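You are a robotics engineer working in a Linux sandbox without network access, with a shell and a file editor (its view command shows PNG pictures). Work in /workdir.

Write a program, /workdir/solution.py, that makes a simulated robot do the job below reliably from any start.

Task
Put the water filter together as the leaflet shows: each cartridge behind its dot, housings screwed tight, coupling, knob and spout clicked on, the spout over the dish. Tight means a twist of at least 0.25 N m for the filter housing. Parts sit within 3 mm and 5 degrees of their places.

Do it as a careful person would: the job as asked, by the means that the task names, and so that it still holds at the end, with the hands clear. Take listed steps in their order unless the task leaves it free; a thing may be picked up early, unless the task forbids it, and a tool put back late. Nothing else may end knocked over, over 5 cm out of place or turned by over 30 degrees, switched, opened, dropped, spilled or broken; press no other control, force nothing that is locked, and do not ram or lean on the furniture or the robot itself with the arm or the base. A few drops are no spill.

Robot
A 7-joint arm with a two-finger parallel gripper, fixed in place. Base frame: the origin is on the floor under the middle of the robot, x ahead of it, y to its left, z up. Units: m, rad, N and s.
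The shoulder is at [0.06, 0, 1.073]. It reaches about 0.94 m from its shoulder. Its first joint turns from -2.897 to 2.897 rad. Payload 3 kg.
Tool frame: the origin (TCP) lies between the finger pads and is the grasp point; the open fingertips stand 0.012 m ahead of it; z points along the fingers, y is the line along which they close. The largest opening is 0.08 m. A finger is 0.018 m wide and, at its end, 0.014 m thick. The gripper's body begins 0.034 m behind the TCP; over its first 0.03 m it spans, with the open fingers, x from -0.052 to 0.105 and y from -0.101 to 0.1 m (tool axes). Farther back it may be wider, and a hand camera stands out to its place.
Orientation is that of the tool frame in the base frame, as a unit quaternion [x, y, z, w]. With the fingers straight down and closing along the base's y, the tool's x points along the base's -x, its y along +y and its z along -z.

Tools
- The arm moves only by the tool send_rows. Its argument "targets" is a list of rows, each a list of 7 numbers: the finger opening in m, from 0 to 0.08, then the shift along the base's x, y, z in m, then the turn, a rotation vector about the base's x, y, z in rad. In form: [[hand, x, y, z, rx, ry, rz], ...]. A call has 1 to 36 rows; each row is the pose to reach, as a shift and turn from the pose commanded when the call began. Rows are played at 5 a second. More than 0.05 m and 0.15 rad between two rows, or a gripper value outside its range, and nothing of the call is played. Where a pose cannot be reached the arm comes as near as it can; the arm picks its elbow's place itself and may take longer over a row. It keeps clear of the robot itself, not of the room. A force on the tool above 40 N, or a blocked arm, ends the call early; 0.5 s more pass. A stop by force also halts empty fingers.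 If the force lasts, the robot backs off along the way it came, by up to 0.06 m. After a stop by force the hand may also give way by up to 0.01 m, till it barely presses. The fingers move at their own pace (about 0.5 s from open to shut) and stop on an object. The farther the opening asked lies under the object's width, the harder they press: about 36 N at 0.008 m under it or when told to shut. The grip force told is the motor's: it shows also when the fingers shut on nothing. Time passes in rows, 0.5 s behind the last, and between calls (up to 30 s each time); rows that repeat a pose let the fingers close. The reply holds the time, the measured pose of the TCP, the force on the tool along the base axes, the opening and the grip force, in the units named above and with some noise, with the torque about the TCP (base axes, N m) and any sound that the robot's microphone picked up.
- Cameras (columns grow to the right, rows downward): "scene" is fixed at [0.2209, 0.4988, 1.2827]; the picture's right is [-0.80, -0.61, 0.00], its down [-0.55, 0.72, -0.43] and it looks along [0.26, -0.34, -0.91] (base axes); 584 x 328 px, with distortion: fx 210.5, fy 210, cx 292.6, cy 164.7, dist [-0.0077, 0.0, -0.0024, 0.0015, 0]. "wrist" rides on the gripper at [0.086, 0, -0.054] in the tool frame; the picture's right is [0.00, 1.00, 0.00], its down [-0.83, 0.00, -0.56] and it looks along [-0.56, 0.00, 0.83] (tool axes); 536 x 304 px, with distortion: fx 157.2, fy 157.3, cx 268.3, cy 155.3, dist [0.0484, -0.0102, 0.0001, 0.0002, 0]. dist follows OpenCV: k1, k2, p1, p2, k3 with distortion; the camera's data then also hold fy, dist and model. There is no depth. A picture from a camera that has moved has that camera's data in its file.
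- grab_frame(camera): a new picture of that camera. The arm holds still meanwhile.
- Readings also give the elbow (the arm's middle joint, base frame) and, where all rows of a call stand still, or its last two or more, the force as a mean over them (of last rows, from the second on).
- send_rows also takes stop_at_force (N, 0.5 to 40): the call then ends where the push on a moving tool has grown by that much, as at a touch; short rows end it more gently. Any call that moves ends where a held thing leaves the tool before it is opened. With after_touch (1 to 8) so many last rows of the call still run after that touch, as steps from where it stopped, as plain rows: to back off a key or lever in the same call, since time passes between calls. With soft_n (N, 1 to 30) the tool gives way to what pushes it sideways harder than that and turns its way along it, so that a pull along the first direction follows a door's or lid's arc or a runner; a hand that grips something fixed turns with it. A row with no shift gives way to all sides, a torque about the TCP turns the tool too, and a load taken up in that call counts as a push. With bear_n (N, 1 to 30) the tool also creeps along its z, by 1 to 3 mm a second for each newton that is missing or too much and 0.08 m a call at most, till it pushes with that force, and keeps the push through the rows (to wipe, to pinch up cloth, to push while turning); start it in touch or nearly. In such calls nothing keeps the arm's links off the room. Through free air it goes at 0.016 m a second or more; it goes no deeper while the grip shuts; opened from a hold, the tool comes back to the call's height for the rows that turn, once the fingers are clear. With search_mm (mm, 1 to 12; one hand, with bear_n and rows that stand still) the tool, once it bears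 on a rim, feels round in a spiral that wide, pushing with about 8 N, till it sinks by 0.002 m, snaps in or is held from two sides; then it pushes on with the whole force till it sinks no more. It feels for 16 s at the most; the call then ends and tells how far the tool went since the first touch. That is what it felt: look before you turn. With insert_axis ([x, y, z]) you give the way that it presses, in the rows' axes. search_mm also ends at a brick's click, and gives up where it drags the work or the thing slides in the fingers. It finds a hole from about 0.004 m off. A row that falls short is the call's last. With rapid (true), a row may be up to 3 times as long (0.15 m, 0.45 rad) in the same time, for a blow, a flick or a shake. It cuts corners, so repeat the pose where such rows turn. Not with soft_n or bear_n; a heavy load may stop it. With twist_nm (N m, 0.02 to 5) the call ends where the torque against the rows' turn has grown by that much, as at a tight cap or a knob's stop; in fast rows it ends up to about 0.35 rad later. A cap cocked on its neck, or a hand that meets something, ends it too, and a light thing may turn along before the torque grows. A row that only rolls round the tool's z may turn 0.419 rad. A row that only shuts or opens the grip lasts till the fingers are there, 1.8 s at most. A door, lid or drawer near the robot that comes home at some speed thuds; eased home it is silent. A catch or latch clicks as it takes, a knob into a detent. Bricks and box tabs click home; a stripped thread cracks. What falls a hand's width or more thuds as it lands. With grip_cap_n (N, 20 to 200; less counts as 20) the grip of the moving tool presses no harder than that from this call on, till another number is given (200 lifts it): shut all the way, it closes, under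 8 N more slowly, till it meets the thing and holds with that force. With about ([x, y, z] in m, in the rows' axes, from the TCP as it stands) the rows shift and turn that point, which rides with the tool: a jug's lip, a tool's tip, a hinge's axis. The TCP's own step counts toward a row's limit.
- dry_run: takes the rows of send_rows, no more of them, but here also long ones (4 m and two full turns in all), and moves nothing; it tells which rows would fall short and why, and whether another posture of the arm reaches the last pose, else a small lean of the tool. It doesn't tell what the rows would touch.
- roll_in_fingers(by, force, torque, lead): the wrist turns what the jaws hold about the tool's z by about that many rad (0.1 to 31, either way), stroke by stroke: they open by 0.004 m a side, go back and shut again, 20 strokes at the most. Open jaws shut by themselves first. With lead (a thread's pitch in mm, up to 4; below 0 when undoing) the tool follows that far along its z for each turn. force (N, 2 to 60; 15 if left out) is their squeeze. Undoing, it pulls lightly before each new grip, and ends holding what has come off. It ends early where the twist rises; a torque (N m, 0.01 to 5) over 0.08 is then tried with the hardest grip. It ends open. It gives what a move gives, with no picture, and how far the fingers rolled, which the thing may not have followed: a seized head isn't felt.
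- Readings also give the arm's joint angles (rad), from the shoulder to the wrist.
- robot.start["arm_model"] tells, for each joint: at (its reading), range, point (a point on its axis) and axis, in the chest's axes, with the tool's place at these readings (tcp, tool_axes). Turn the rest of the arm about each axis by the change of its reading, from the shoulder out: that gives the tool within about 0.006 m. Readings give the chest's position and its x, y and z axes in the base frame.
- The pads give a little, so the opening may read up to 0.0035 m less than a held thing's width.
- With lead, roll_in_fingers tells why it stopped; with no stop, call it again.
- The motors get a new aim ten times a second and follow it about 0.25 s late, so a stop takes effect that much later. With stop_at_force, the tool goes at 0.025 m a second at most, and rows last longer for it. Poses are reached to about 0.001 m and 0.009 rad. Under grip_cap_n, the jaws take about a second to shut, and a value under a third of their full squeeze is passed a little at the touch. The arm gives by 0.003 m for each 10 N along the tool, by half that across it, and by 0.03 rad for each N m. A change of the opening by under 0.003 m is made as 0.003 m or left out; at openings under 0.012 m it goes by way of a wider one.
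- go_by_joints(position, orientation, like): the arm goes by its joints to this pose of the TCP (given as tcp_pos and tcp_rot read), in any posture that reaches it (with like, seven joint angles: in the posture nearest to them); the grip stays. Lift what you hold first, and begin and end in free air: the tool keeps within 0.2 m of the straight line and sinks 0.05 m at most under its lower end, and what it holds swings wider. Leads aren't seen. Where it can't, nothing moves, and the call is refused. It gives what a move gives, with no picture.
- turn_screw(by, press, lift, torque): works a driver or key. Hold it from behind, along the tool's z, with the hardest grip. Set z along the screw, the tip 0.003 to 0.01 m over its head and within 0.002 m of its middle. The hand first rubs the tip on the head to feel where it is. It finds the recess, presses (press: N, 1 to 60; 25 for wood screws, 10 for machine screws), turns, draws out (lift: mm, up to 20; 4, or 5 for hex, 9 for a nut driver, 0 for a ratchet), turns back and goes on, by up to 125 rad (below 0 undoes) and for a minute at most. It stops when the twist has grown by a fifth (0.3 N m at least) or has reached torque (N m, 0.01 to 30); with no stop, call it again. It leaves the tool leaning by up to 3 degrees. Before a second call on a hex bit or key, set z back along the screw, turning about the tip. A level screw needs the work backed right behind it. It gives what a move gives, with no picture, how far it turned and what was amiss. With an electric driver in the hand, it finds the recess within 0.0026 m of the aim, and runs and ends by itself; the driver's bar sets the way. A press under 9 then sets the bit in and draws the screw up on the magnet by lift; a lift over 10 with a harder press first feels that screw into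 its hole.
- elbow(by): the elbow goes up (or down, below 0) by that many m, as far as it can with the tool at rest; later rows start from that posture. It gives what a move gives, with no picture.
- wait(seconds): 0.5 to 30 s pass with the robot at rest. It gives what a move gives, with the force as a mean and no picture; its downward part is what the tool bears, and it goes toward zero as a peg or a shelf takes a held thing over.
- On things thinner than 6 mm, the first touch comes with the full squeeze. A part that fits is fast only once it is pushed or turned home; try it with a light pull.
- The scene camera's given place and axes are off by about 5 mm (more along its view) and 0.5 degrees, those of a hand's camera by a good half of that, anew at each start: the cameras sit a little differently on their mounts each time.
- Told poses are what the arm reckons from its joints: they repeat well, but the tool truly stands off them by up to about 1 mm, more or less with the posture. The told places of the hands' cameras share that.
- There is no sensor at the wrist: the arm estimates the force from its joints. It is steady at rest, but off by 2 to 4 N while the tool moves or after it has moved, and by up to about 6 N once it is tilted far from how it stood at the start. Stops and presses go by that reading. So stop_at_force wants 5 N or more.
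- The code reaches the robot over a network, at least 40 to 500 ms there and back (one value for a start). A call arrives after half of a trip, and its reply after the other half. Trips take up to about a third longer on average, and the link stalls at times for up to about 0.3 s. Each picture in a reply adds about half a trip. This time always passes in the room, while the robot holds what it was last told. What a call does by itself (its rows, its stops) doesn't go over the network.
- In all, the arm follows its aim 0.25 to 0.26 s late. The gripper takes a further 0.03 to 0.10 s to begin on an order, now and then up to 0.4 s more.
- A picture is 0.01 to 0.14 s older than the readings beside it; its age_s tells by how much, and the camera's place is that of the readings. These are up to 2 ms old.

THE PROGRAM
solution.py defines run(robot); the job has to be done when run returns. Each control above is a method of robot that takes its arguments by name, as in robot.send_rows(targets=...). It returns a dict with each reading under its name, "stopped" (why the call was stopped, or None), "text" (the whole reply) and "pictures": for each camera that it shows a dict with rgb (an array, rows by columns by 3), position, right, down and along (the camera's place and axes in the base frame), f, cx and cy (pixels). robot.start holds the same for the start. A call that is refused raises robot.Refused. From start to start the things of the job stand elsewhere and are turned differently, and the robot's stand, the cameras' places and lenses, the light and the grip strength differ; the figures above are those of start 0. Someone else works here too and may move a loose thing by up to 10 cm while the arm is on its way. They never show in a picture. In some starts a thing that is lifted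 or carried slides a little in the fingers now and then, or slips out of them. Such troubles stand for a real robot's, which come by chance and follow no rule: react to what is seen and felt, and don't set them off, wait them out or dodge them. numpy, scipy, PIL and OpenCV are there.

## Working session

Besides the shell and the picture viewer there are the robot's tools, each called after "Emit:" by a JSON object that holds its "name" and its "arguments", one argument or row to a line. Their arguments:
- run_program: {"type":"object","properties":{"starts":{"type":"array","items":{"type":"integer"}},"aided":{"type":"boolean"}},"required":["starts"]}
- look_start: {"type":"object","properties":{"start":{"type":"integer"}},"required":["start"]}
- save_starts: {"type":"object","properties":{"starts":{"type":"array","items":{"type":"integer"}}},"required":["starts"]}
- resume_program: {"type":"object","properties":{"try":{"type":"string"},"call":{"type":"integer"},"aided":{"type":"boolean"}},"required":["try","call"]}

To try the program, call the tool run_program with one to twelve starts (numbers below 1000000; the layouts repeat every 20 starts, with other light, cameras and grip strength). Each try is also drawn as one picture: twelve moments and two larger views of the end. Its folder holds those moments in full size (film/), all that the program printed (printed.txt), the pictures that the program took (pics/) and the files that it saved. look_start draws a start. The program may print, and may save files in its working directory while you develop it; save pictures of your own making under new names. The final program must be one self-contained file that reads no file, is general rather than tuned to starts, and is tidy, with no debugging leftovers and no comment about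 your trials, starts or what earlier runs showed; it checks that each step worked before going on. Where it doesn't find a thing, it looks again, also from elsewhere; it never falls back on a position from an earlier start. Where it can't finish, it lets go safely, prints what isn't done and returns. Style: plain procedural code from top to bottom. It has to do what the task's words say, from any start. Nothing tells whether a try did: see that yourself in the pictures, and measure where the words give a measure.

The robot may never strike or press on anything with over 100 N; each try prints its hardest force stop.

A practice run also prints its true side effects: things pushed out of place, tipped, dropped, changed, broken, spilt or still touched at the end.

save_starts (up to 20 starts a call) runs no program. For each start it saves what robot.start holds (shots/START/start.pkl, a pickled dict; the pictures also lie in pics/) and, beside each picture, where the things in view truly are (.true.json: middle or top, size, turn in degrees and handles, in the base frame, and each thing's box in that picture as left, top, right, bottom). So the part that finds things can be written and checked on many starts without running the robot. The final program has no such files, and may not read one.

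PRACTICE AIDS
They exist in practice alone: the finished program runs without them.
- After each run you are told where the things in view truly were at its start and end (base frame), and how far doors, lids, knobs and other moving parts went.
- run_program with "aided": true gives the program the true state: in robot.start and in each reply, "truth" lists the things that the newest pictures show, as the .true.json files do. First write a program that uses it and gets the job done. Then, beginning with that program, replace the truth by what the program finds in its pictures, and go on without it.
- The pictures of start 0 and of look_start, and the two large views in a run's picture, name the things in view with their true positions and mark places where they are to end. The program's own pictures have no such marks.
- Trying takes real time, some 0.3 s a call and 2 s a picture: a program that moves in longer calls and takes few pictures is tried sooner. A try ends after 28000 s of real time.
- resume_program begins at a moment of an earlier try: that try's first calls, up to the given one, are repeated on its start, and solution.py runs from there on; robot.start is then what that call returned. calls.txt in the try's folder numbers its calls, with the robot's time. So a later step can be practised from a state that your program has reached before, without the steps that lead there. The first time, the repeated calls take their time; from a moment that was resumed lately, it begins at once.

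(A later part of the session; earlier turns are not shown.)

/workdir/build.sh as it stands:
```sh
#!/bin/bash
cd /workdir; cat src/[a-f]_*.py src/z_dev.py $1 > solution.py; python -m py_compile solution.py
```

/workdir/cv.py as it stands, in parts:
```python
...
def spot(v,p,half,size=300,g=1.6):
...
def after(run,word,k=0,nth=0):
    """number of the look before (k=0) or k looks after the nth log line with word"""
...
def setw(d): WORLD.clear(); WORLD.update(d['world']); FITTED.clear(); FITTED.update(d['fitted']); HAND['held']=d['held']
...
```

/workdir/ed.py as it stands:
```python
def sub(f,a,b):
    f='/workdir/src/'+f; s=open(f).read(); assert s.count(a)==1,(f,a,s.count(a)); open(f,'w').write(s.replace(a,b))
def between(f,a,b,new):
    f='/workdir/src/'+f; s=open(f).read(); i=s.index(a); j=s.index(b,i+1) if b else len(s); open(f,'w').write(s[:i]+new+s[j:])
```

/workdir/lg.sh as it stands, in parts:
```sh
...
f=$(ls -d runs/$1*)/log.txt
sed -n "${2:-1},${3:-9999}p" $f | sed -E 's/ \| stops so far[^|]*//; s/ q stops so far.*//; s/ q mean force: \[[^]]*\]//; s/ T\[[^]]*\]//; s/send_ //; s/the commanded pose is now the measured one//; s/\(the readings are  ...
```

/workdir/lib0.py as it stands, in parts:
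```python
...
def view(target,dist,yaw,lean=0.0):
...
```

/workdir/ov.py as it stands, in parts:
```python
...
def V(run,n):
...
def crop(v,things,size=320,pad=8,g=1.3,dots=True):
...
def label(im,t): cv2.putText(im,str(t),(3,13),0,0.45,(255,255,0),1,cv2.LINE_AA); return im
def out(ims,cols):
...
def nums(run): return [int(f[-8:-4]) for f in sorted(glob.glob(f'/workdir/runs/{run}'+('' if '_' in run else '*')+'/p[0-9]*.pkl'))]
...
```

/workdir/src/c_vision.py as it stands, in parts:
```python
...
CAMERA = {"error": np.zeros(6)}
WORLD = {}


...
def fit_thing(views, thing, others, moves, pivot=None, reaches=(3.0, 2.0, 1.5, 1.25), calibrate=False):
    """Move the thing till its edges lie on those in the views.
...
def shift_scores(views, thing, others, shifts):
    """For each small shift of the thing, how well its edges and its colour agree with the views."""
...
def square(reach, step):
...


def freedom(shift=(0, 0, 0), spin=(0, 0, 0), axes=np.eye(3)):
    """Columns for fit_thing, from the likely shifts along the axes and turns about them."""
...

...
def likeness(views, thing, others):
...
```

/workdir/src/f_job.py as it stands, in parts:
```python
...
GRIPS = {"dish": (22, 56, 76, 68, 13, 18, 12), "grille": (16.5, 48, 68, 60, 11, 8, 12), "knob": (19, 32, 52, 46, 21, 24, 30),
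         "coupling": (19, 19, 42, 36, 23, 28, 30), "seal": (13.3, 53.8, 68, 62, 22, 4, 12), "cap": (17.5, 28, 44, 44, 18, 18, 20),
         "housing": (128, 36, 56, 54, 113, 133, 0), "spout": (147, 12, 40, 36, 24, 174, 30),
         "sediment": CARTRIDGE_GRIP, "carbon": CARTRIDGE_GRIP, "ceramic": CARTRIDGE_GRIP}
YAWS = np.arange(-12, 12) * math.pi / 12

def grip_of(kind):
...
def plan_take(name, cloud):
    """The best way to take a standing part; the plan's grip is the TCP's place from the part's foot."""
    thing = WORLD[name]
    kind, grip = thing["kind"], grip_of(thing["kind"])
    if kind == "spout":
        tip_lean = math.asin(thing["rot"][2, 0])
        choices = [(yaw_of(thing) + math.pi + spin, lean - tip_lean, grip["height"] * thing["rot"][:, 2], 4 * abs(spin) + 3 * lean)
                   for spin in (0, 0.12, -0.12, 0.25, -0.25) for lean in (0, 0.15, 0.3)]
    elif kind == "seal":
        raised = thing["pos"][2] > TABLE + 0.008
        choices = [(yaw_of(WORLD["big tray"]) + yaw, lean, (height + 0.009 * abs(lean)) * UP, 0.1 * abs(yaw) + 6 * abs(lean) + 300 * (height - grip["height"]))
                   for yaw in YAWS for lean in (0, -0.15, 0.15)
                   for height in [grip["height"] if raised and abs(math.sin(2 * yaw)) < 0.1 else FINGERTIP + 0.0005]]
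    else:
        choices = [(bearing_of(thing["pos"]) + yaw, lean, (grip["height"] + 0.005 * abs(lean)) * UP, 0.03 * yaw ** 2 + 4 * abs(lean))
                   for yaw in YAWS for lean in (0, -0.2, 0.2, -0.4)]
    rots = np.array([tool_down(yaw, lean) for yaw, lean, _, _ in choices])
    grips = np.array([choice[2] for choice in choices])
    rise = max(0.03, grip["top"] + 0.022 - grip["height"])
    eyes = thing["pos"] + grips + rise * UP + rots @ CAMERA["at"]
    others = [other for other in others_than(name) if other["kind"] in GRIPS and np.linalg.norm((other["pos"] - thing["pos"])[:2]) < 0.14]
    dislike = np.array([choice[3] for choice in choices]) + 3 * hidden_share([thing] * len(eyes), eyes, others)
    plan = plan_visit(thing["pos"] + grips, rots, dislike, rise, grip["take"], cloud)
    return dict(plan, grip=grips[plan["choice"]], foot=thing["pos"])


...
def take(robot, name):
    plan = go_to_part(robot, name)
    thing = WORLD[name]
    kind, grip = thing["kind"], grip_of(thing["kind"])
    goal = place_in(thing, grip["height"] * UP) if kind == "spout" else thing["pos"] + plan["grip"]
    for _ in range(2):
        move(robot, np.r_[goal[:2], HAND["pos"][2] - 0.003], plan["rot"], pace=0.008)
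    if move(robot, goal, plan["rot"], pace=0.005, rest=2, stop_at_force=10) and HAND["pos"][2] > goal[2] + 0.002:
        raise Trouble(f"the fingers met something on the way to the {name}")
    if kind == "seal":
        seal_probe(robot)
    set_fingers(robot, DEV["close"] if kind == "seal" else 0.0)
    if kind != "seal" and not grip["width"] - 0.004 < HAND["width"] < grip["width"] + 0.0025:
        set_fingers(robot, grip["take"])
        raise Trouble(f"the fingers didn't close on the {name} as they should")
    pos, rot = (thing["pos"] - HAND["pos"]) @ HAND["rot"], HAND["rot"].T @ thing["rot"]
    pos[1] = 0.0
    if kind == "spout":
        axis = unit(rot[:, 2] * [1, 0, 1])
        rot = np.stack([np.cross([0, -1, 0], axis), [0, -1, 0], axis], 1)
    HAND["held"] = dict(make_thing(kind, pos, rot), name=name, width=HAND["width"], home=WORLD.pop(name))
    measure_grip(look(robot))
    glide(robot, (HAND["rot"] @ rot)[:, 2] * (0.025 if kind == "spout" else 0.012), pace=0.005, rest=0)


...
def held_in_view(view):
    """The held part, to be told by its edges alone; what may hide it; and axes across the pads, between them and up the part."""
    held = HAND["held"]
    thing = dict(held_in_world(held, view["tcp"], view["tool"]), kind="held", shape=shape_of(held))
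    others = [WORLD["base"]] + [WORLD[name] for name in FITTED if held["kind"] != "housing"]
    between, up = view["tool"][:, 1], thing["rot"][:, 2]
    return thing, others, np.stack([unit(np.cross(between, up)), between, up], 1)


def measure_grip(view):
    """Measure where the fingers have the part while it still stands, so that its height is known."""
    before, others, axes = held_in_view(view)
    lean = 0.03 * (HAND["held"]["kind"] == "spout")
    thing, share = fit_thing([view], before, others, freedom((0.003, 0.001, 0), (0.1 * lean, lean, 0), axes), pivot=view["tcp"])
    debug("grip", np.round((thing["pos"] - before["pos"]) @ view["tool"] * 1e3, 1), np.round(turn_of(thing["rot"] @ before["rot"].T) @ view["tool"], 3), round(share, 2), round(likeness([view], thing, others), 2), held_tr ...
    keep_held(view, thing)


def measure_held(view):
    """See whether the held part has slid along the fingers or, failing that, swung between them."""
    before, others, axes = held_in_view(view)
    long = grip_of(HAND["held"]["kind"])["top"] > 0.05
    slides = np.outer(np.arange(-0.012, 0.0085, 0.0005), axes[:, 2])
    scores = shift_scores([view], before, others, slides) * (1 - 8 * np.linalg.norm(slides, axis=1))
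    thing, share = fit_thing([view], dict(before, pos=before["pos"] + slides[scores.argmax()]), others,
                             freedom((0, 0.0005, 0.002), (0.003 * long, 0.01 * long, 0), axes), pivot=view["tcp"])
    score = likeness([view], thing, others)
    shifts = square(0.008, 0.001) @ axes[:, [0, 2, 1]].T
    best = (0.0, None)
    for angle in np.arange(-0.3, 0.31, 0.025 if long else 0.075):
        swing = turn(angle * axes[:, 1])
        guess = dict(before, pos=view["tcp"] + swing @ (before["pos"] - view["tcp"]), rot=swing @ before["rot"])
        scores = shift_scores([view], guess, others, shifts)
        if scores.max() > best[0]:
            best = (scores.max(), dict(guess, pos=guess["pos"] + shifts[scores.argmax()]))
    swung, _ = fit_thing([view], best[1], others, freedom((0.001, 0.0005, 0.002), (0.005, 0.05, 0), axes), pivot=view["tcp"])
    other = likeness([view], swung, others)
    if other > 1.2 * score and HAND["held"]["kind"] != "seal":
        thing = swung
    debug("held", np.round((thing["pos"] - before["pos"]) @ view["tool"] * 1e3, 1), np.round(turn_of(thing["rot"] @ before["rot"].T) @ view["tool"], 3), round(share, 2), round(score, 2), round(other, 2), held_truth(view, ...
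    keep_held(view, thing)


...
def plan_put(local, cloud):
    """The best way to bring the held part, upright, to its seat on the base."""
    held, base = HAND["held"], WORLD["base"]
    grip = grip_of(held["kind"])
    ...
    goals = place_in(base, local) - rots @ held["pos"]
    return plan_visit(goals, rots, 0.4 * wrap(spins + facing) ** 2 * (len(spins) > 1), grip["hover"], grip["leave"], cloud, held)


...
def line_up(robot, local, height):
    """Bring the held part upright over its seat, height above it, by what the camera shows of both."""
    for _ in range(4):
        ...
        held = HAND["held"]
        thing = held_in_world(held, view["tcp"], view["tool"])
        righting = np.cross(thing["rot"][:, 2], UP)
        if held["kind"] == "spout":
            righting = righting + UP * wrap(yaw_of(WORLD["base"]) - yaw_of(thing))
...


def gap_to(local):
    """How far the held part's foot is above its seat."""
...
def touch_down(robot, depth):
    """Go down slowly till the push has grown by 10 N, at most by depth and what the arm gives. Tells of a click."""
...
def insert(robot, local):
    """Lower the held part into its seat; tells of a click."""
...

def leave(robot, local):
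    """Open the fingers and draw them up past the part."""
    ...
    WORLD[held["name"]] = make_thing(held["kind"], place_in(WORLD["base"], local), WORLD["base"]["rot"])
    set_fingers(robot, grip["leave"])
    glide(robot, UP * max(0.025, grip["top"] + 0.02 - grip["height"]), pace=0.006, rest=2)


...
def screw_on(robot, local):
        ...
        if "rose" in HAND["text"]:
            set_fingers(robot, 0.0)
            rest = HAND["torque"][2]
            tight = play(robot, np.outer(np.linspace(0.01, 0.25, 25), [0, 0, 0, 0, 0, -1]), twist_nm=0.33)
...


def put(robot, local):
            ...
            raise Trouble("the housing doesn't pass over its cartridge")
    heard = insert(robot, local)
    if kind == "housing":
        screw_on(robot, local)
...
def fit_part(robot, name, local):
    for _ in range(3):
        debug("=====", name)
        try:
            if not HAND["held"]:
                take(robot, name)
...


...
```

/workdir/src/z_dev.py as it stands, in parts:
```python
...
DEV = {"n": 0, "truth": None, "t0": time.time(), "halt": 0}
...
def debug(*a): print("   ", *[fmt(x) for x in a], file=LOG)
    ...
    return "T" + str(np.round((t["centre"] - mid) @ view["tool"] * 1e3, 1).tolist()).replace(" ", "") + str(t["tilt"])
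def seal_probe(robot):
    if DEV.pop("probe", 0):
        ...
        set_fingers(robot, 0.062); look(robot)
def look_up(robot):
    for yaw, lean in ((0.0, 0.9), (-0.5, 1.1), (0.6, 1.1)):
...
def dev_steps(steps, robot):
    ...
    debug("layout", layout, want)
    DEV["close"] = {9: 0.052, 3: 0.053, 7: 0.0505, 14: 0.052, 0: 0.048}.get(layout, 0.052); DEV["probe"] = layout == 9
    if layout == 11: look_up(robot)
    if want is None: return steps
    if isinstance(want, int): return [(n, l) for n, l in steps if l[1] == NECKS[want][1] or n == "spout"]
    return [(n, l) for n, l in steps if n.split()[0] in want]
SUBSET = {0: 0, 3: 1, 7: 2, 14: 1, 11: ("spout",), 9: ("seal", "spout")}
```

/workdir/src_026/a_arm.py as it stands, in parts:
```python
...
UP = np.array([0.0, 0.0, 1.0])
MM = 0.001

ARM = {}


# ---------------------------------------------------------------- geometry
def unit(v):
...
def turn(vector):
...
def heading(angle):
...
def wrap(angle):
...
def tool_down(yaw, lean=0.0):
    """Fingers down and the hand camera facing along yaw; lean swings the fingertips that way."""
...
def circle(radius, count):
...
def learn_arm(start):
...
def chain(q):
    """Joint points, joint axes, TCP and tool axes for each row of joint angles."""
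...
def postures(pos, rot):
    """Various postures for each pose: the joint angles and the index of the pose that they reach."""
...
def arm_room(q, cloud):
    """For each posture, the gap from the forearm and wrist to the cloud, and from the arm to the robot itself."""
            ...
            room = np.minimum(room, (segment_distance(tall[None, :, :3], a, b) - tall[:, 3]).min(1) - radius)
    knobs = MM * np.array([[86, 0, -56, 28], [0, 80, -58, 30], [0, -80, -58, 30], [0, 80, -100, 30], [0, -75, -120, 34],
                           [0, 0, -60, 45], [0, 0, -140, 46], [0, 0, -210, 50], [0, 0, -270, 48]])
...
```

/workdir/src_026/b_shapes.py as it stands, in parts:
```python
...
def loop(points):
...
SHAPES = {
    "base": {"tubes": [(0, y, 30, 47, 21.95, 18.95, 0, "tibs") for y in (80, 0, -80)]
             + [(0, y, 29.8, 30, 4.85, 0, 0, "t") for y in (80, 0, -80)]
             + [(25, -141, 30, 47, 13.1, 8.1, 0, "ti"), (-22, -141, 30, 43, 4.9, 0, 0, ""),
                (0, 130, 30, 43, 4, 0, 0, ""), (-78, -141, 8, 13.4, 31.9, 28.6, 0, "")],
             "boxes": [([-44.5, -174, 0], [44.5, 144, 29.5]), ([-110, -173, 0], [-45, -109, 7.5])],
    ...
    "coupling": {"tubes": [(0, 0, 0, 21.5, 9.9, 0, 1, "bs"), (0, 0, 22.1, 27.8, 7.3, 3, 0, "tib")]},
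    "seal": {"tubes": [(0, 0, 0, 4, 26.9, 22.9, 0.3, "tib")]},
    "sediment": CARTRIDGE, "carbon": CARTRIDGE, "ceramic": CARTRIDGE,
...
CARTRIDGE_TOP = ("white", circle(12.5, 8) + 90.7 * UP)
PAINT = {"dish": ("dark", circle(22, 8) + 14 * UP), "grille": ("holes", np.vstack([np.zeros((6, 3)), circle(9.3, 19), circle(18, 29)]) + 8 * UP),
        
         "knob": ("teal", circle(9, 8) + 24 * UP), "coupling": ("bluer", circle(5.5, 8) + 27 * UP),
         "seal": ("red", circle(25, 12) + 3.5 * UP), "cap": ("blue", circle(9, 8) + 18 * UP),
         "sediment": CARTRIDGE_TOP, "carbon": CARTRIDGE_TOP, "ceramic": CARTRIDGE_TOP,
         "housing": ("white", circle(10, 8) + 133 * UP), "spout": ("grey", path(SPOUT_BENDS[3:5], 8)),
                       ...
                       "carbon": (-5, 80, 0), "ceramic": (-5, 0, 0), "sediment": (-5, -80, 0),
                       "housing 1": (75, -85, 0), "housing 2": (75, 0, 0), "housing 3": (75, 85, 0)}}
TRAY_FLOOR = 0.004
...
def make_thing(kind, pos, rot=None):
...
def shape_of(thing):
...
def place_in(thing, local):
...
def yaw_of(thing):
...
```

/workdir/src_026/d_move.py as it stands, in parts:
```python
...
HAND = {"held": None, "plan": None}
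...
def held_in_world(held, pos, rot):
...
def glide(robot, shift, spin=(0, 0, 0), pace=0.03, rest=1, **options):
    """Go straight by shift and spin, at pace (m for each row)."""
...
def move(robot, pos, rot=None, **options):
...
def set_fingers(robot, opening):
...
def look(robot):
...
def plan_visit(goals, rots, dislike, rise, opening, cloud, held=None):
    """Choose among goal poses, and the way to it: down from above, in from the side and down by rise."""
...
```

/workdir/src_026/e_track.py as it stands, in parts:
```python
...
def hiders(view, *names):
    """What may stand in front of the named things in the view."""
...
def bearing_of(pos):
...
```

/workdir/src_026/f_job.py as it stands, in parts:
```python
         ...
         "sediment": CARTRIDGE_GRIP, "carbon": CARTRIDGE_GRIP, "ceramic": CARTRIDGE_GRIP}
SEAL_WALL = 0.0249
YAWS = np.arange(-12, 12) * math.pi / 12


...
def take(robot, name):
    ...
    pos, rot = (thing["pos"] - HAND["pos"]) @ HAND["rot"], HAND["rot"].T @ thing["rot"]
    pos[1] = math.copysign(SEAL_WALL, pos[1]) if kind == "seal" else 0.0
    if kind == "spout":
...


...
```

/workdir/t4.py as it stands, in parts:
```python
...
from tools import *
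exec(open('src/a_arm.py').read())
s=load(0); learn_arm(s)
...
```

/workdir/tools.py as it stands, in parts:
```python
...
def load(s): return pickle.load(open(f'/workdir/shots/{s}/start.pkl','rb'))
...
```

View /workdir/v/a.png

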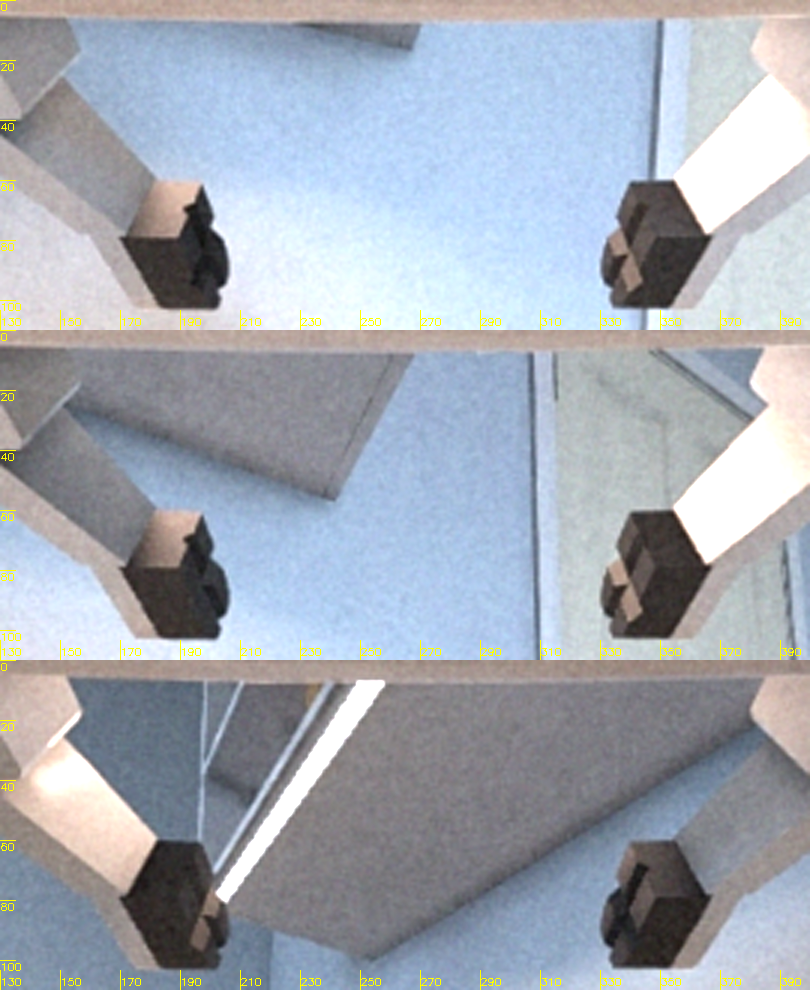

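```bash
cd /workdir; cat > t.py <<'E'
from cv import *
def R(m,u,v):
    p=P('027_start11',m)['p']; return np.array(p['position']),ray(p,[[535-u,303-v]])[0]
a=[(P('027_start11',42)['p'],[535-267,303-15.5]),(P('027_start11',45)['p'],[535-241.5,303-56])]
print('tri',tri(a),[np.round(x[0]['position'],3) for x in a])
for X in (0.8,0.87,0.95):
    print('wall',X)
    for m,u,v in ((42,267,15.5),(45,241.5,56),(45,152,24),(50,254,99),(50,382,21)):
        o,d=R(m,u,v); p=o+d*(X-o[0])/d[0]; print(np.round(p,3),end=' ')
    z=p[2]; print()
    for m,u,v in ((50,253,7),(50,203,80),(50,238,7),(45,267,8)):
        o,d=R(m,u,v); print(np.round(o+d*(z-o[2])/d[2],3),end=' ')
    print()
E
python t.py; grep -n -B6 -A2 'leant' runs/026_start11/log.txt | cut -c1-330 | head -14
```

```text
tri [ 1.00412067 -0.10232233  1.41535823] [array([0.419, 0.078, 0.985]), array([0.434, 0.092, 0.966])]
wall 0.8
[ 0.8   -0.039  1.265] [ 0.8   -0.033  1.255] [0.8   0.153 1.252] [0.8   0.497 1.246] [0.8   0.063 1.244] 
[0.592 0.191 1.244] [0.594 0.481 1.244] [0.572 0.207 1.244] [ 0.653 -0.028  1.244] 
wall 0.87
[ 0.87  -0.061  1.317] [ 0.87  -0.057  1.31 ] [0.87  0.165 1.306] [0.87  0.602 1.303] [0.87  0.079 1.3  ] 
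[0.62  0.233 1.3  ] [0.623 0.582 1.3  ] [0.595 0.253 1.3  ] [ 0.698 -0.052  1.3  ] 
wall 0.95
[ 0.95  -0.086  1.376] [ 0.95  -0.084  1.373] [0.95  0.178 1.368] [0.95  0.722 1.368] [0.95  0.098 1.365] 
[0.651 0.282 1.365] [0.655 0.698 1.365] [0.622 0.306 1.365] [ 0.749 -0.08   1.365] 
89-    part spout [-6.9, -0.9] 0.49
90-    layout 11 ('knob', 'coupling', 'dish', 'grille', 'spout')
91-    ===== dish
92-    plan 7.84 [0.13, 0.0, 0.0] [1.4, 0.7, -0.8, 2.9, 1.8, 0.3, 0.6]
93-    travel 0 3
94-#40 go_by  t79 p[0.5542, -0.0745, 1.111] F[1.4, -0.7, 1.4] T[-0.12, 0.17, 0.1] w0.08 q[0.8, -0.3, -0.9, 2.2, -0.3, 1.2, 0.9] 
95:#41 go_by  t82 p[0.609, -0.0764, 1.1134] F[-0.4, -0.3, 2.0] T[-0.05, -0.05, 0.02] w0.08 q[1.0, -0.0, -1.2, 2.0, -0.1, 1.2, 1.0] the wrist leant on something, up to 51 N | hardest press of base, trunk or arm so far: 41 N | stops so far: 1 | stopped: the arm was blocked (hand on something outside); the commanded pose is now the
96-    TROUBLE the arm stopped: the arm was blocked (hand on something outside); the commanded pose is now the measured one
97-#42 look
```

```bash
cd /workdir; cat > t.py <<'E'
from cv import *
ims=[]
run='027_start0'
ns=nums(run); n=after(run,'    grip ',0,1); i=ns.index(n)
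for m in ns[i:i+4]:
    v,d=V(run,m); setw(d); t=held_in_world(d['held'],v['tcp'],v['tool'])
    ims.append(label(spot(v,t['pos']+0.045*UP,0.06,300,1.1),m))
run='027_start3'
m=after(run,'over seat cap',0,0); v,d=V(run,m); setw(d); ims.append(label(spot(v,WORLD['cap 2']['pos'],0.04,300),m)); ims.append(crop(v,[WORLD['cap 2']],300))
m=after(run,'SEARCHED housing 1',0,0); v,d=V(run,m); setw(d); ims.append(label(spot(v,WORLD['housing 1']['pos']+0.07*UP,0.12,300),m)); ims.append(crop(v,[WORLD['housing 1']]+hiders(v,'housing 1','base'),300))
out(ims,4)
learn_arm(load(11)); q=np.array([[1.0, -0.0, -1.2, 2.0, -0.1, 1.2, 1.0]]); p,a,t,r=chain(q); print(p[0,5],p[0,5]-t[0],a[0,5],p[0,3])
E
python t.py; grep -B3 -A1 'SEARCHED' runs/027_start3/log.txt runs/027_start7/log.txt | grep -v '#' | cut -c17-100
```

```text
[ 0.5167753  -0.09259376  1.30446664] [-0.07137429  0.03086627  0.21110508] [ 0.15695379  0.98343327 -0.09068912] [ 0.14089237 -0.01646962  1.38917454]
log.txt-    part ceramic [0.0, -0.9] 0.6
log.txt-    part sediment [-0.5, 0.6] 0.46
log.txt-    part housing 1 [-0.4, 1.4] 0.26
log.txt:    SEARCHED housing 1 [89.4, 50.4, -4.0] 0.32
log.txt-    part housing 2 [-0.8, -0.1] 0.49

log.txt-    part dish [-1.3, 1.7] 0.59
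log.txt-    part coupling [0.1, -1.5] 0.71
log.txt-    part spout [-1.5, -0.5] 0.34
log.txt:    SEARCHED spout [-1.5, -0.5, 0.0] 0.34

log.txt-    part dish [-0.8, 0.1] 0.61
log.txt-    part coupling [-0.3, -0.4] 0.71
log.txt-    part cap 1 [-2.3, 1.3] 0.33
log.txt:    SEARCHED cap 1 [-2.3, 1.3, 0.0] 0.33
```

View /workdir/v/a.png

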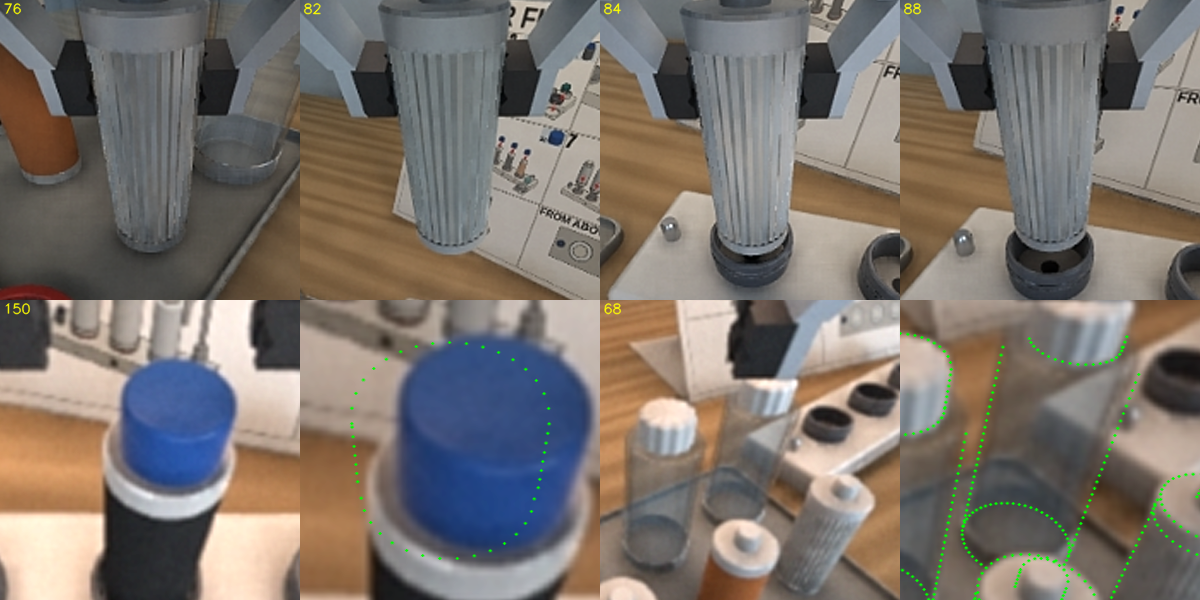

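```bash
cd /workdir; f=runs/027_start3/log.txt; a=$(grep -n 'over seat cap' $f | head -1 | cut -d: -f1); sed -n "$((a-19)),$((a))p" $f | sed -E 's/ \| stops so far[^|]*//; s/send_ //; s/the commanded pose.*//' | cut -c1-190; python - <<'E'
from cv import *
run='027_start3'
m=after(run,'over seat cap',0,0); ns=nums(run); i=ns.index(m)
for k in ns[i-8:i+12]:
    d=P(run,k); print(k,[(t['name'][:9],np.round(np.array(t['centre'])*1e3).astype(int).tolist(),t['tilt']) for t in d['truth'] if ('carbon' in t['name'] or 'cap' in t['name']) and t['centre'][2]>0.79])
E
```

```text
    miss [-0.6, 0.3, -18.1] [-0.001, 0.001, 0.0]
#136  t196 p[0.4071, 0.4972, 0.8762] F[1.1, 1.2, -0.1] T[-0.14, 0.11, 0.09] w0.0267 q 
#137  t197 p[0.4062, 0.4978, 0.8746] F[0.8, 1.1, -0.3] T[-0.13, 0.08, 0.06] w0.0267 q 
#138 {'stop_at_force': 10} t199 p[0.4064, 0.4983, 0.8591] F[-0.6, -0.2, 1.5] T[0.1, 0.01, -0.06] w0.0267 q stopped in row 9: the force on the tool changed by as much as was asked; 
    gap -0.1951
#139 {'stop_at_force': 40} t200 p[0.4065, 0.4984, 0.8591] F[-0.4, 0.3, 2.5] T[0.12, 0.06, -0.05] w0.0267 q mean force: [-0.46, 0.16, 2.43]
#140 {'stop_at_force': 40} t202 p[0.4066, 0.4985, 0.8591] F[-0.9, -0.9, 6.3] T[0.1, 0.12, -0.05] w0.0267 q mean force: [-1.28, -1.05, 6.54]
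#141 {'stop_at_force': 40} t203 p[0.4067, 0.4987, 0.8591] F[-1.6, -1.7, 8.5] T[0.02, 0.13, -0.07] w0.0267 q mean force: [-1.74, -1.69, 8.51]
#142 {'stop_at_force': 40} t204 p[0.4067, 0.4986, 0.8591] F[-1.1, -0.5, 10.0] T[0.08, 0.12, 0.02] w0.0267 q mean force: [-0.98, -0.56, 9.95]
#143 {'stop_at_force': 40} t205 p[0.4072, 0.4991, 0.8593] F[-1.6, -1.7, 13.8] T[0.01, 0.05, -0.14] w0.0267 q mean force: [-1.64, -1.76, 13.49]
#144 {'stop_at_force': 40} t207 p[0.4072, 0.4992, 0.8593] F[-2.0, -2.3, 15.6] T[0.02, 0.07, -0.06] w0.0267 q mean force: [-2.04, -2.34, 15.75]
#145 {'stop_at_force': 40} t208 p[0.4074, 0.4995, 0.8593] F[-2.1, -2.5, 17.4] T[0.02, 0.08, -0.07] w0.0267 q mean force: [-2.18, -2.51, 17.41]
#146 {'stop_at_force': 40} t209 p[0.4076, 0.4999, 0.8591] F[-1.6, -3.1, 20.6] T[0.1, 0.12, -0.09] w0.0267 q mean force: [-1.63, -3.25, 20.24]
#147  t211 p[0.4065, 0.4979, 0.8593] F[1.4, -0.4, 0.8] T[0.06, 0.21, -0.03] w0.0267 q mean force: [1.32, -0.35, 1.02]
    gap after push 0.004929 False
#148  t212 p[0.4065, 0.4979, 0.8593] F[1.5, -0.3, 0.2] T[0.07, 0.18, -0.05] w0.0437 q mean force: [1.48, -0.26, 0.28]
#149  t214 p[0.4068, 0.498, 0.884] F[1.1, 0.4, 2.3] T[-0.1, 0.07, -0.03] w0.0437 q mean force: [0.93, 0.36, 2.29]
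#150 look
    base [0.1, -0.1] 0.01 0.58
    over seat cap 2 [0.0, -0.0, 1.5] 0.14 0.22
87 [('carbon ca', [407, 497, 823], 0)]
111 [('carbon ca', [407, 498, 801], 0)]
116 [('carbon ca', [407, 498, 801], 0)]
118 [('carbon ca', [407, 498, 801], 0)]
123 [('carbon ca', [407, 498, 801], 0)]
129 [('carbon ca', [407, 498, 801], 0), ('cartridge', [407, 498, 942], 0)]
131 [('carbon ca', [407, 498, 801], 0), ('cartridge', [406, 498, 869], 0)]
135 [('carbon ca', [407, 498, 801], 0), ('cartridge', [408, 497, 869], 0)]
150 [('carbon ca', [409, 496, 802], 3), ('cartridge', [412, 494, 852], 3)]
155 [('carbon ca', [409, 496, 802], 3), ('cartridge', [412, 494, 852], 3)]
157 [('carbon ca', [409, 496, 802], 3), ('cartridge', [412, 494, 852], 3)]
162 [('carbon ca', [409, 496, 802], 3), ('cartridge', [412, 494, 852], 3)]
165 [('carbon ca', [409, 496, 802], 3), ('cartridge', [412, 494, 852], 3)]
169 [('carbon ca', [409, 496, 802], 3), ('cartridge', [412, 494, 852], 3)]
173 [('carbon ca', [409, 496, 802], 3), ('cartridge', [412, 494, 852], 3)]
175 [('carbon ca', [409, 496, 802], 3), ('cartridge', [412, 494, 852], 3)]
180 [('carbon ca', [409, 496, 802], 3), ('cartridge', [412, 494, 852], 3)]
186 [('carbon ca', [409, 496, 802], 3), ('cartridge', [412, 494, 852], 3)]
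188 [('carbon ca', [409, 496, 802], 3), ('cartridge', [412, 494, 852], 3)]
192 [('carbon ca', [409, 496, 802], 3), ('cartridge', [412, 494, 852], 3)]
```

```bash
cd /workdir; cat > t.py <<'E'
from cv import *
SHAPES['seal']={"tubes": [(0, 0, 0, 4, 26.9, 22.9, 0.3, "")], "wires": [(loop(circle(24.9, 44)) + 2 * UP, 2.5)]}
PAINT['seal']=('red',circle(24.9,24)+2*UP)
ims=[]
for run in ('026_start9','026_start0','026_start3','026_start7','026_start14','025_start0'):
  for m in nums(run):
    d=P(run,m)
    if not d['held'] or d['held']['kind']!='seal': continue
    v,d=V(run,m); setw(d); h=d['held']
    t=make_thing('seal',v['tcp']+v['tool']@np.array([0,math.copysign(0.024,h['pos'][1]),0.0115]),v['tool']@np.diag([-1.,1,-1]))
    others=[WORLD['base']]
    sh=square(0.005,0.0005)@v['tool'][:,[0,2,1]].T
    t['pos']=t['pos']+sh[shift_scores([v],t,others,sh).argmax()]
    t,share=fit_thing([v],t,others,freedom((0.003,0.003,0.003),(0.03,0.03,0),v['tool']))
    loc=(t['pos']-v['tcp'])@v['tool']*1e3
    T=min((x for x in d['truth'] if 'seal' in x['name']),key=lambda x:np.linalg.norm(x['centre']-t['pos']))
    print(run[4:],m,np.round(loc,1),np.round(t['rot'][:,2]@v['tool'],3)[:2],round(share,2),round(likeness([v],t,others),2),'T',np.round((T['centre']-place_in(t,0.002*UP))@v['tool']*1e3,1),T['tilt'],'lean',round(math.degrees(math.acos(-v['tool'][2,2])),1))
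    if run=='026_start9' and len(ims)<4: ims.append(crop(v,[t],300))
out(ims,4)
E
python t.py
```

```text
start9 50 [-3.8 24.  11. ] [-0.007  0.002] 0.45 0.46 T [4.6 0.5 0.8] 0 lean 8.3
start9 56 [-0.5 24.1  8.1] [-0.008 -0.003] 0.57 0.52 T [0.3 0.1 4.1] 1 lean 8.0
start9 58 [-4.1 23.9 11.4] [-0.007  0.008] 0.38 0.52 T [4.3 1.2 1. ] 0 lean 8.4
start9 62 [-3.4 23.8 10.6] [-0.004  0.001] 0.44 0.51 T [3.8 0.7 1.5] 4 lean 12.2
start9 143 [ -2.8 -24.1   9.5] [-0.01  -0.003] 0.48 0.5 T [3.  0.6 1.6] 0 lean 8.7
start9 149 [ -3.5 -24.4  11.8] [0.004 0.002] 0.41 0.59 T [ 3.4  0.9 -0.4] 0 lean 8.6
start9 151 [ -3.2 -24.2   9.9] [-0.008 -0.009] 0.52 0.52 T [3.3 0.9 1.5] 0 lean 9.2
start9 155 [ -3.6 -24.4  10.3] [-0.01  -0.008] 0.48 0.49 T [3.5 1.2 0.8] 4 lean 12.9
start9 244 [ -2.5 -23.7  10.2] [-0.013  0.001] 0.57 0.54 T [2.  0.2 1.7] 1 lean 8.2
start9 250 [ -4.4 -24.9  12.1] [-0.003  0.001] 0.56 0.58 T [4.6 2.  0.4] 1 lean 8.3
start9 252 [ -3.2 -24.   11. ] [-0.004  0.004] 0.43 0.53 T [2.6 0.3 1.4] 1 lean 8.4
start9 256 [ -3.  -24.   10.8] [-0.006  0.   ] 0.51 0.54 T [2.4 0.7 1.4] 4 lean 11.7
start0 50 [ 2.7 23.5  7.9] [-0.007 -0.006] 0.5 0.45 T [-2.7  0.4  5. ] 0 lean 8.5
start0 56 [-0.5 23.4 12.6] [ 0.005 -0.   ] 0.23 0.43 T [ 1.4 -0.2 -0.3] 0 lean 8.4
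start0 58 [ 2.9 23.7  9.1] [-0.012 -0.008] 0.63 0.56 T [-2.6 -0.2  4.1] 3 lean 8.4
start3 49 [  1.3 -24.4   8.6] [-0.011  0.004] 0.49 0.44 T [-2.  -0.5  3. ] 0 lean 8.8
start3 55 [ -1.2 -24.8  11.1] [-0.017 -0.011] 0.55 0.59 T [0.5 0.1 0.8] 0 lean 8.9
start3 57 [  1.3 -23.3   8.3] [-0.008  0.005] 0.52 0.46 T [-1.7 -2.3  4. ] 0 lean 8.9
start7 50 [ -1.3 -24.3  10.6] [-0.005 -0.004] 0.52 0.5 T [1.1 0.1 1.4] 0 lean 8.7
start7 56 [ -0.9 -23.9  10.2] [-0.011 -0.002] 0.55 0.53 T [ 1.  -1.   1.8] 0 lean 8.6
start7 58 [ -1.3 -24.3  12.5] [0.006 0.006] 0.44 0.48 T [ 1.4 -0.5 -0.3] 0 lean 8.9
start14 51 [  1.8 -23.4   8.7] [-0.012 -0.002] 0.48 0.48 T [-2.3 -1.4  3.9] 0 lean 8.8
start14 57 [  0.4 -24.6  11.5] [ 0.003 -0.001] 0.31 0.56 T [-0.8 -0.1  1. ] 0 lean 8.7
start14 59 [  0.8 -24.4  11. ] [0.005 0.005] 0.37 0.41 T [-0.8 -0.4  0.9] 0 lean 9.2
```

View /workdir/v/a.png

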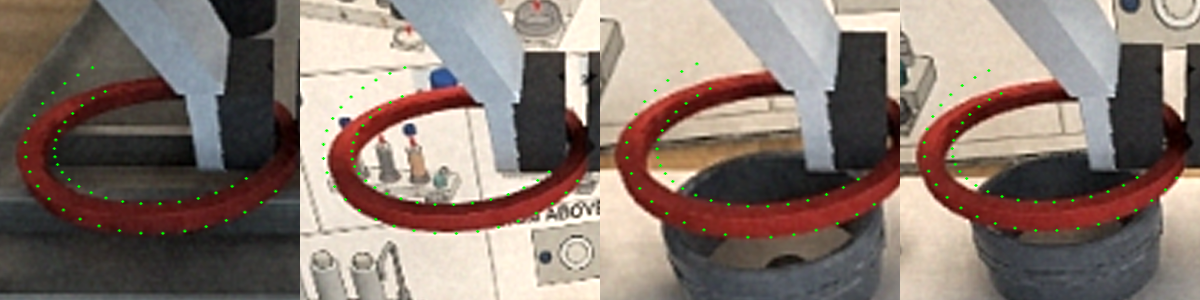

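```bash
cd /workdir; sed -i 's/v\[.tool.\]@np.diag(\[-1.,1,-1\]))/np.eye(3))/; s/np.round(t\[.rot.\]\[:,2\]@v\[.tool.\],3)\[:2\]/np.round(t["rot"][:2,2],3)/' t.py; sed -i "s/^    v,d=V(run,m); setw(d); h=d\['held'\]/    v,d=V(run,m); setw(d); h=d['held']\n    if v['tool'][2,2]>-0.985: continue/" t.py; python t.py
```

```text
start9 50 [ 0.2 24.1 11. ] [ 0.008 -0.   ] 0.87 0.67 T [0.8 0.3 0.8] 0 lean 8.3
start9 56 [-0.3 24.4 11.4] [ 0.003 -0.002] 0.88 0.78 T [ 0.4 -0.1  0.8] 1 lean 8.0
start9 58 [ 0.2 24.2 11. ] [0.002 0.003] 0.94 0.74 T [0.3 1.  1.4] 0 lean 8.4
start9 143 [ -1.  -23.6  11.2] [-0.001  0.007] 0.88 0.71 T [ 1.4  0.1 -0.1] 0 lean 8.7
start9 149 [ -1.  -23.6  11.2] [-0.005  0.005] 0.94 0.78 T [1.2 0.  0.2] 0 lean 8.6
start9 151 [ -0.5 -23.2  10.8] [-0.008  0.004] 0.96 0.72 T [ 1.  -0.1  0.6] 0 lean 9.2
start9 244 [ -0.6 -23.4  11.7] [-0.001  0.022] 0.9 0.7 T [ 0.4 -0.2  0.1] 1 lean 8.2
start9 250 [ -0.3 -23.1  11.5] [-0.001  0.02 ] 0.94 0.75 T [0.7 0.2 0.9] 1 lean 8.3
start9 252 [ -0.2 -23.1  11.5] [0.001 0.019] 0.96 0.75 T [-0.1 -0.6  1. ] 1 lean 8.4
start0 50 [ 2.5 24.9 12.1] [0.001 0.002] 0.9 0.68 T [-2.2 -1.   0.8] 0 lean 8.5
start0 56 [ 2.5 24.9 12.1] [0.    0.005] 0.98 0.74 T [-1.3 -1.7  0.2] 0 lean 8.4
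start0 58 [ 3.7 24.2 11.4] [-0.011 -0.03 ] 0.88 0.75 T [-3.1 -0.7  1.7] 3 lean 8.4
start3 49 [  2.2 -24.   11.3] [-0.001  0.001] 0.81 0.66 T [-2.6 -0.8  0.3] 0 lean 8.8
start3 55 [  1.4 -24.4  11.9] [-0.012 -0.005] 0.85 0.77 T [-1.8 -0.4 -0. ] 0 lean 8.9
start3 57 [  2.2 -23.9  11.2] [-0.001 -0.005] 0.89 0.69 T [-2.3 -1.6  1.1] 0 lean 8.9
start7 50 [  1.2 -23.9  12. ] [0.004 0.001] 0.8 0.7 T [-1.1 -0.3 -0. ] 0 lean 8.7
start7 56 [  0.6 -24.   12.5] [-0.002 -0.002] 0.95 0.75 T [-0.2 -1.  -0.5] 0 lean 8.6
start7 58 [  0.9 -23.8  12. ] [-0.002 -0.001] 0.95 0.7 T [-0.5 -1.   0.2] 0 lean 8.9
start14 51 [  2.4 -24.1  11.7] [-0.003  0.002] 0.91 0.7 T [-2.6 -0.7  0.9] 0 lean 8.8
start14 57 [  2.2 -24.2  11.6] [-0.006  0.003] 0.91 0.79 T [-2.3 -0.5  0.9] 0 lean 8.7
start14 59 [  2.4 -24.1  11.4] [-0.012 -0.002] 0.93 0.72 T [-2.2 -0.6  0.4] 0 lean 9.2
```

View /workdir/v/a.png

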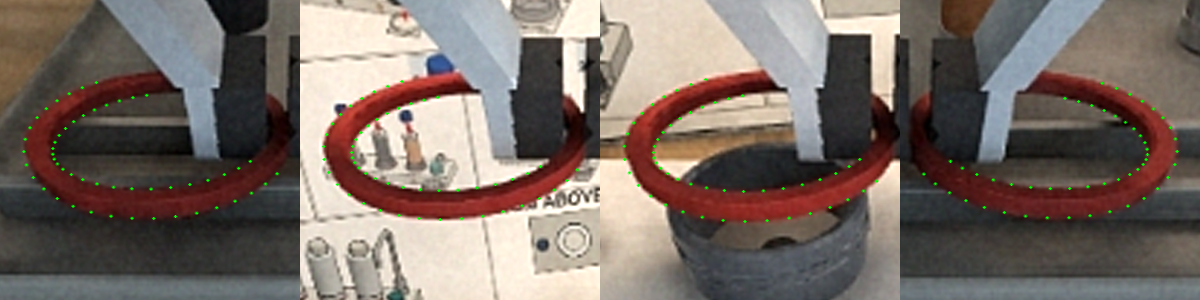

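```bash
cd /workdir; cat > t.py <<'E'
from ed import *
f='f_job.py'
sub('b_shapes.py','"seal": {"tubes": [(0, 0, 0, 4, 26.9, 22.9, 0.3, "tib")]},','"seal": {"tubes": [(0, 0, 0, 4, 26.9, 22.9, 0, "")], "wires": [(loop(circle(24.9, 44)) + 2 * UP, 2.5)]},')
sub('b_shapes.py','("red", circle(25, 12) + 3.5 * UP)','("red", circle(24.9, 24) + 2 * UP)')
sub('b_shapes.py','+ 8 * UP),\n        \n','+ 8 * UP),\n')
sub(f,'"seal": (13.3, 53.8, 68, 62, 22, 4, 12)','"seal": (16, 4, 22, 14, 24, 4, 0)')
sub(f,'YAWS = np','SEAL_WALL = 0.024\nNECK_TOP = 0.017\nYAWS = np')
between(f,'    elif kind == "seal":\n        raised','    else:\n        choices = [(bearing_of','''    elif kind == "seal":
        yaws = yaw_of(WORLD["big tray"]) + (YAWS if grip["height"] > 0.015 else np.array([0, math.pi]))
        choices = [(yaw, 0, side * SEAL_WALL * heading(yaw + math.pi / 2) + grip["height"] * UP, 0.3 * abs(wrap(yaw - bearing_of(thing["pos"]))))
                   for yaw in yaws for side in (1, -1)]
''')
sub(f,'''    if kind == "seal":
        seal_probe(robot)
    set_fingers(robot, DEV["close"] if kind == "seal" else 0.0)
    if kind != "seal" and not grip["width"] - 0.004 < HAND["width"] < grip["width"] + 0.0025:''','''    set_fingers(robot, 0.0)
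    if not max(0.0022, grip["width"] - 0.004) < HAND["width"] < grip["width"] + 0.0025:''')
sub(f,'pos[1] = 0.0','pos[1] = math.copysign(SEAL_WALL, pos[1]) if kind == "seal" else 0.0')
sub(f,'''    return plan_visit(goals, rots, 0.4 * wrap(spins + facing) ** 2 * (len(spins) > 1), grip["hover"], grip["leave"], cloud, held)''',
'''    stop = NECK_TOP * (held["kind"] == "seal")
    return plan_visit(goals + stop * UP, rots, 0.4 * wrap(spins + facing) ** 2 * (len(spins) > 1), grip["hover"] - stop, grip["leave"], cloud, held)''')
sub(f,'''    heard = insert(robot, local)
''','''    heard = hook_on(robot, local) if kind == "seal" else insert(robot, local)
''')
sub(f,'thing = dict(held_in_world(held, view["tcp"], view["tool"]), kind="held", shape=shape_of(held))','''thing = held_in_world(held, view["tcp"], view["tool"])
    if held["kind"] != "seal":
        thing = dict(thing, kind="held", shape=shape_of(held))''')
sub(f,'''    lean = 0.03 * (HAND["held"]["kind"] == "spout")
    thing, share = fit_thing([view], before, others, freedom((0.003, 0.001, 0), (0.1 * lean, lean, 0), axes), pivot=view["tcp"])''',
'''    spin = {"spout": (0.003, 0.03, 0), "seal": (0.01, 0.01, 0)}.get(HAND["held"]["kind"], (0, 0, 0))
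    thing, share = fit_thing([view], before, others, freedom((0.003, 0.001, 0), spin, axes), pivot=view["tcp"])''')
sub(f,'''    score = likeness([view], thing, others)
    shifts = square(0.008''','''    if HAND["held"]["kind"] == "seal":
        thing, share = fit_thing([view], before, others, freedom((0.0003, 0.0005, 0.002), (0.02, 0.01, 0), axes), pivot=view["tcp"])
    score = likeness([view], thing, others)
    shifts = square(0.008''')
sub(f,'if other > 1.2 * score and HAND["held"]["kind"] != "seal":','if other > max(1.2 * score, 0.42):')
sub(f,'def leave(robot, local):','''def hook_on(robot, local):
    """Hook the far side of the held seal over its neck and draw it down round the neck, till a finger meets the rim."""
    line_up(robot, local, grip_of("seal")["hover"])
    held, level = HAND["held"], HAND["rot"]
    middle = HAND["pos"] + level @ held["pos"]
    outward = unit((HAND["pos"] - middle) * [1, 1, 0])
    rim = np.r_[middle[:2], place_in(WORLD["base"], local)[2] + NECK_TOP]
    rot = turn(0.1 * np.cross(outward, UP)) @ level
    if DEV["hook"]:
        for out, height in ((-1.5, 4), (-1.5, 0.4), (1.2, 0.0)):
            move(robot, rim + MM * (out * outward + height * UP) - rot @ held["pos"], rot, pace=0.001, rest=2)
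        debug("hooked", HAND["force"], np.dot(HAND["pos"] + HAND["rot"] @ held["pos"] - rim, outward) * 1e3)
    look(robot)
    touch_down(robot, 0.006)
    debug("seal gap", gap_to(local) * 1e3, HAND["force"])
    glide(robot, UP * 0.0005)
    look(robot)
    return False


def leave(robot, local):''')
sub(f,'''    set_fingers(robot, grip["leave"])
    glide(robot, UP * max(0.025, grip["top"] + 0.02 - grip["height"]), pace=0.006, rest=2)''','''    if held["kind"] != "seal":
        set_fingers(robot, HAND["width"] + 0.0045)
        glide(robot, UP * (0.002 if grip["top"] > 0.05 else 0.008), pace=0.002)
    set_fingers(robot, grip["leave"])
    glide(robot, UP * max(0.02, grip["top"] + 0.02 - grip["height"]), pace=0.006, rest=2)''')
sub(f,'''        debug("=====", name)
''','''        debug("=====", name)
        seal_variant(name)
''')
sub('a_arm.py','''    knobs = MM''','''    tops = np.stack([wrist, wrist + 0.08 * side, (wrist + points[:, 3]) / 2 + 0.04 * side, points[:, 3]], 1)
    room = np.minimum(room, np.maximum(CUPBOARD[0] - tops[:, :, 0], CUPBOARD[1] - tops[:, :, 2]).min(1) - 0.055)
    knobs = MM''')
sub('a_arm.py','MAST = ','# A wall cupboard may hang over the back of the table: beyond this x, the arm stays under this height.\nCUPBOARD = (0.58, 1.375)\nMAST = ')
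z='z_dev.py'
between(z,'def seal_probe','def look_up','''def seal_variant(name):
    if name.startswith("seal"):
        k = (int(name[-1]) + {9: 0, 3: 1, 7: 2, 0: 3}.get(DEV["layout"], 0)) % 4
        GRIPS["seal"] = ((12.5, 4, 22, 40, 24, 4, 0), (16, 4, 22, 14, 24, 4, 0))[k // 2]; DEV["hook"] = k % 2
        debug("variant", "ABCD"[k])
''')
between(z,'    DEV["close"]','    if want is None','    DEV["layout"] = layout\n')
between(z,'SUBSET = {',None,'SUBSET = {k: ("seal",) for k in range(20)}\n')
E
python t.py && ./build.sh && python - <<'E'
from cv import *
learn_arm(load(11))
for q,t in (([1.0, -0.0, -1.2, 2.0, -0.1, 1.2, 1.0],(0.609,-0.0764,1.1134)),):
    p,a,tc,r=chain(np.array([q])); off=np.array(t)-tc[0]; print(p[0,5]+off, p[0,5]+off+0.08*a[0,5], r[0][:,2])
q,i=postures(np.array([[0.56,0.6,1.068],[0.6,0.2,1.068],[0.5,0.1,1.1]]),np.array([tool_down(0.3)]*3)); p,a,tc,r=chain(q)
for k in range(3): print(np.round(p[i==k][0,5],3), np.round(p[i==k][0,3],3), np.round(arm_room(q[i==k],np.zeros((0,4)))[0].max(),3))
E
```

```text
[ 0.53762571 -0.04553373  1.32450508] [0.55018201 0.03314093 1.31724995] [-0.07377448 -0.07989583 -0.99406941]Traceback (most recent call last):
  File "<stdin>", line 6, in <module>
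IndexError: index 0 is out of bounds for axis 0 with size 0
```

```bash
cd /workdir; cat > t.py <<'E'
from ed import *
sub('a_arm.py','''    room = np.minimum(room, np.maximum(CUPBOARD[0] - tops[:, :, 0], CUPBOARD[1] - tops[:, :, 2]).min(1) - 0.055)
''','''    if "base" in WORLD:
        back = (tops - WORLD["base"]["pos"]) @ WORLD["base"]["rot"][:, 0]
        room = np.clip(np.maximum(CUPBOARD[0] - back, CUPBOARD[1] - tops[:, :, 2]).min(1) - 0.05, 0.008, room)
''')
sub('a_arm.py','beyond this x, the arm stays under this height.\nCUPBOARD = (0.58, 1.375)','this far behind the base, the arm stays under this height.\nCUPBOARD = (0.15, 1.32)')
sub('a_arm.py','ARM = {}\n','ARM = {}\nWORLD = {}\n')
sub('c_vision.py','WORLD = {}\n','')
E
python t.py && ./build.sh; python -c "
import numpy as np; print(np.clip(np.array([0.05,-1]),0.008,np.array([0.001,0.1])))"
```

```text
[0.001 0.008]
```

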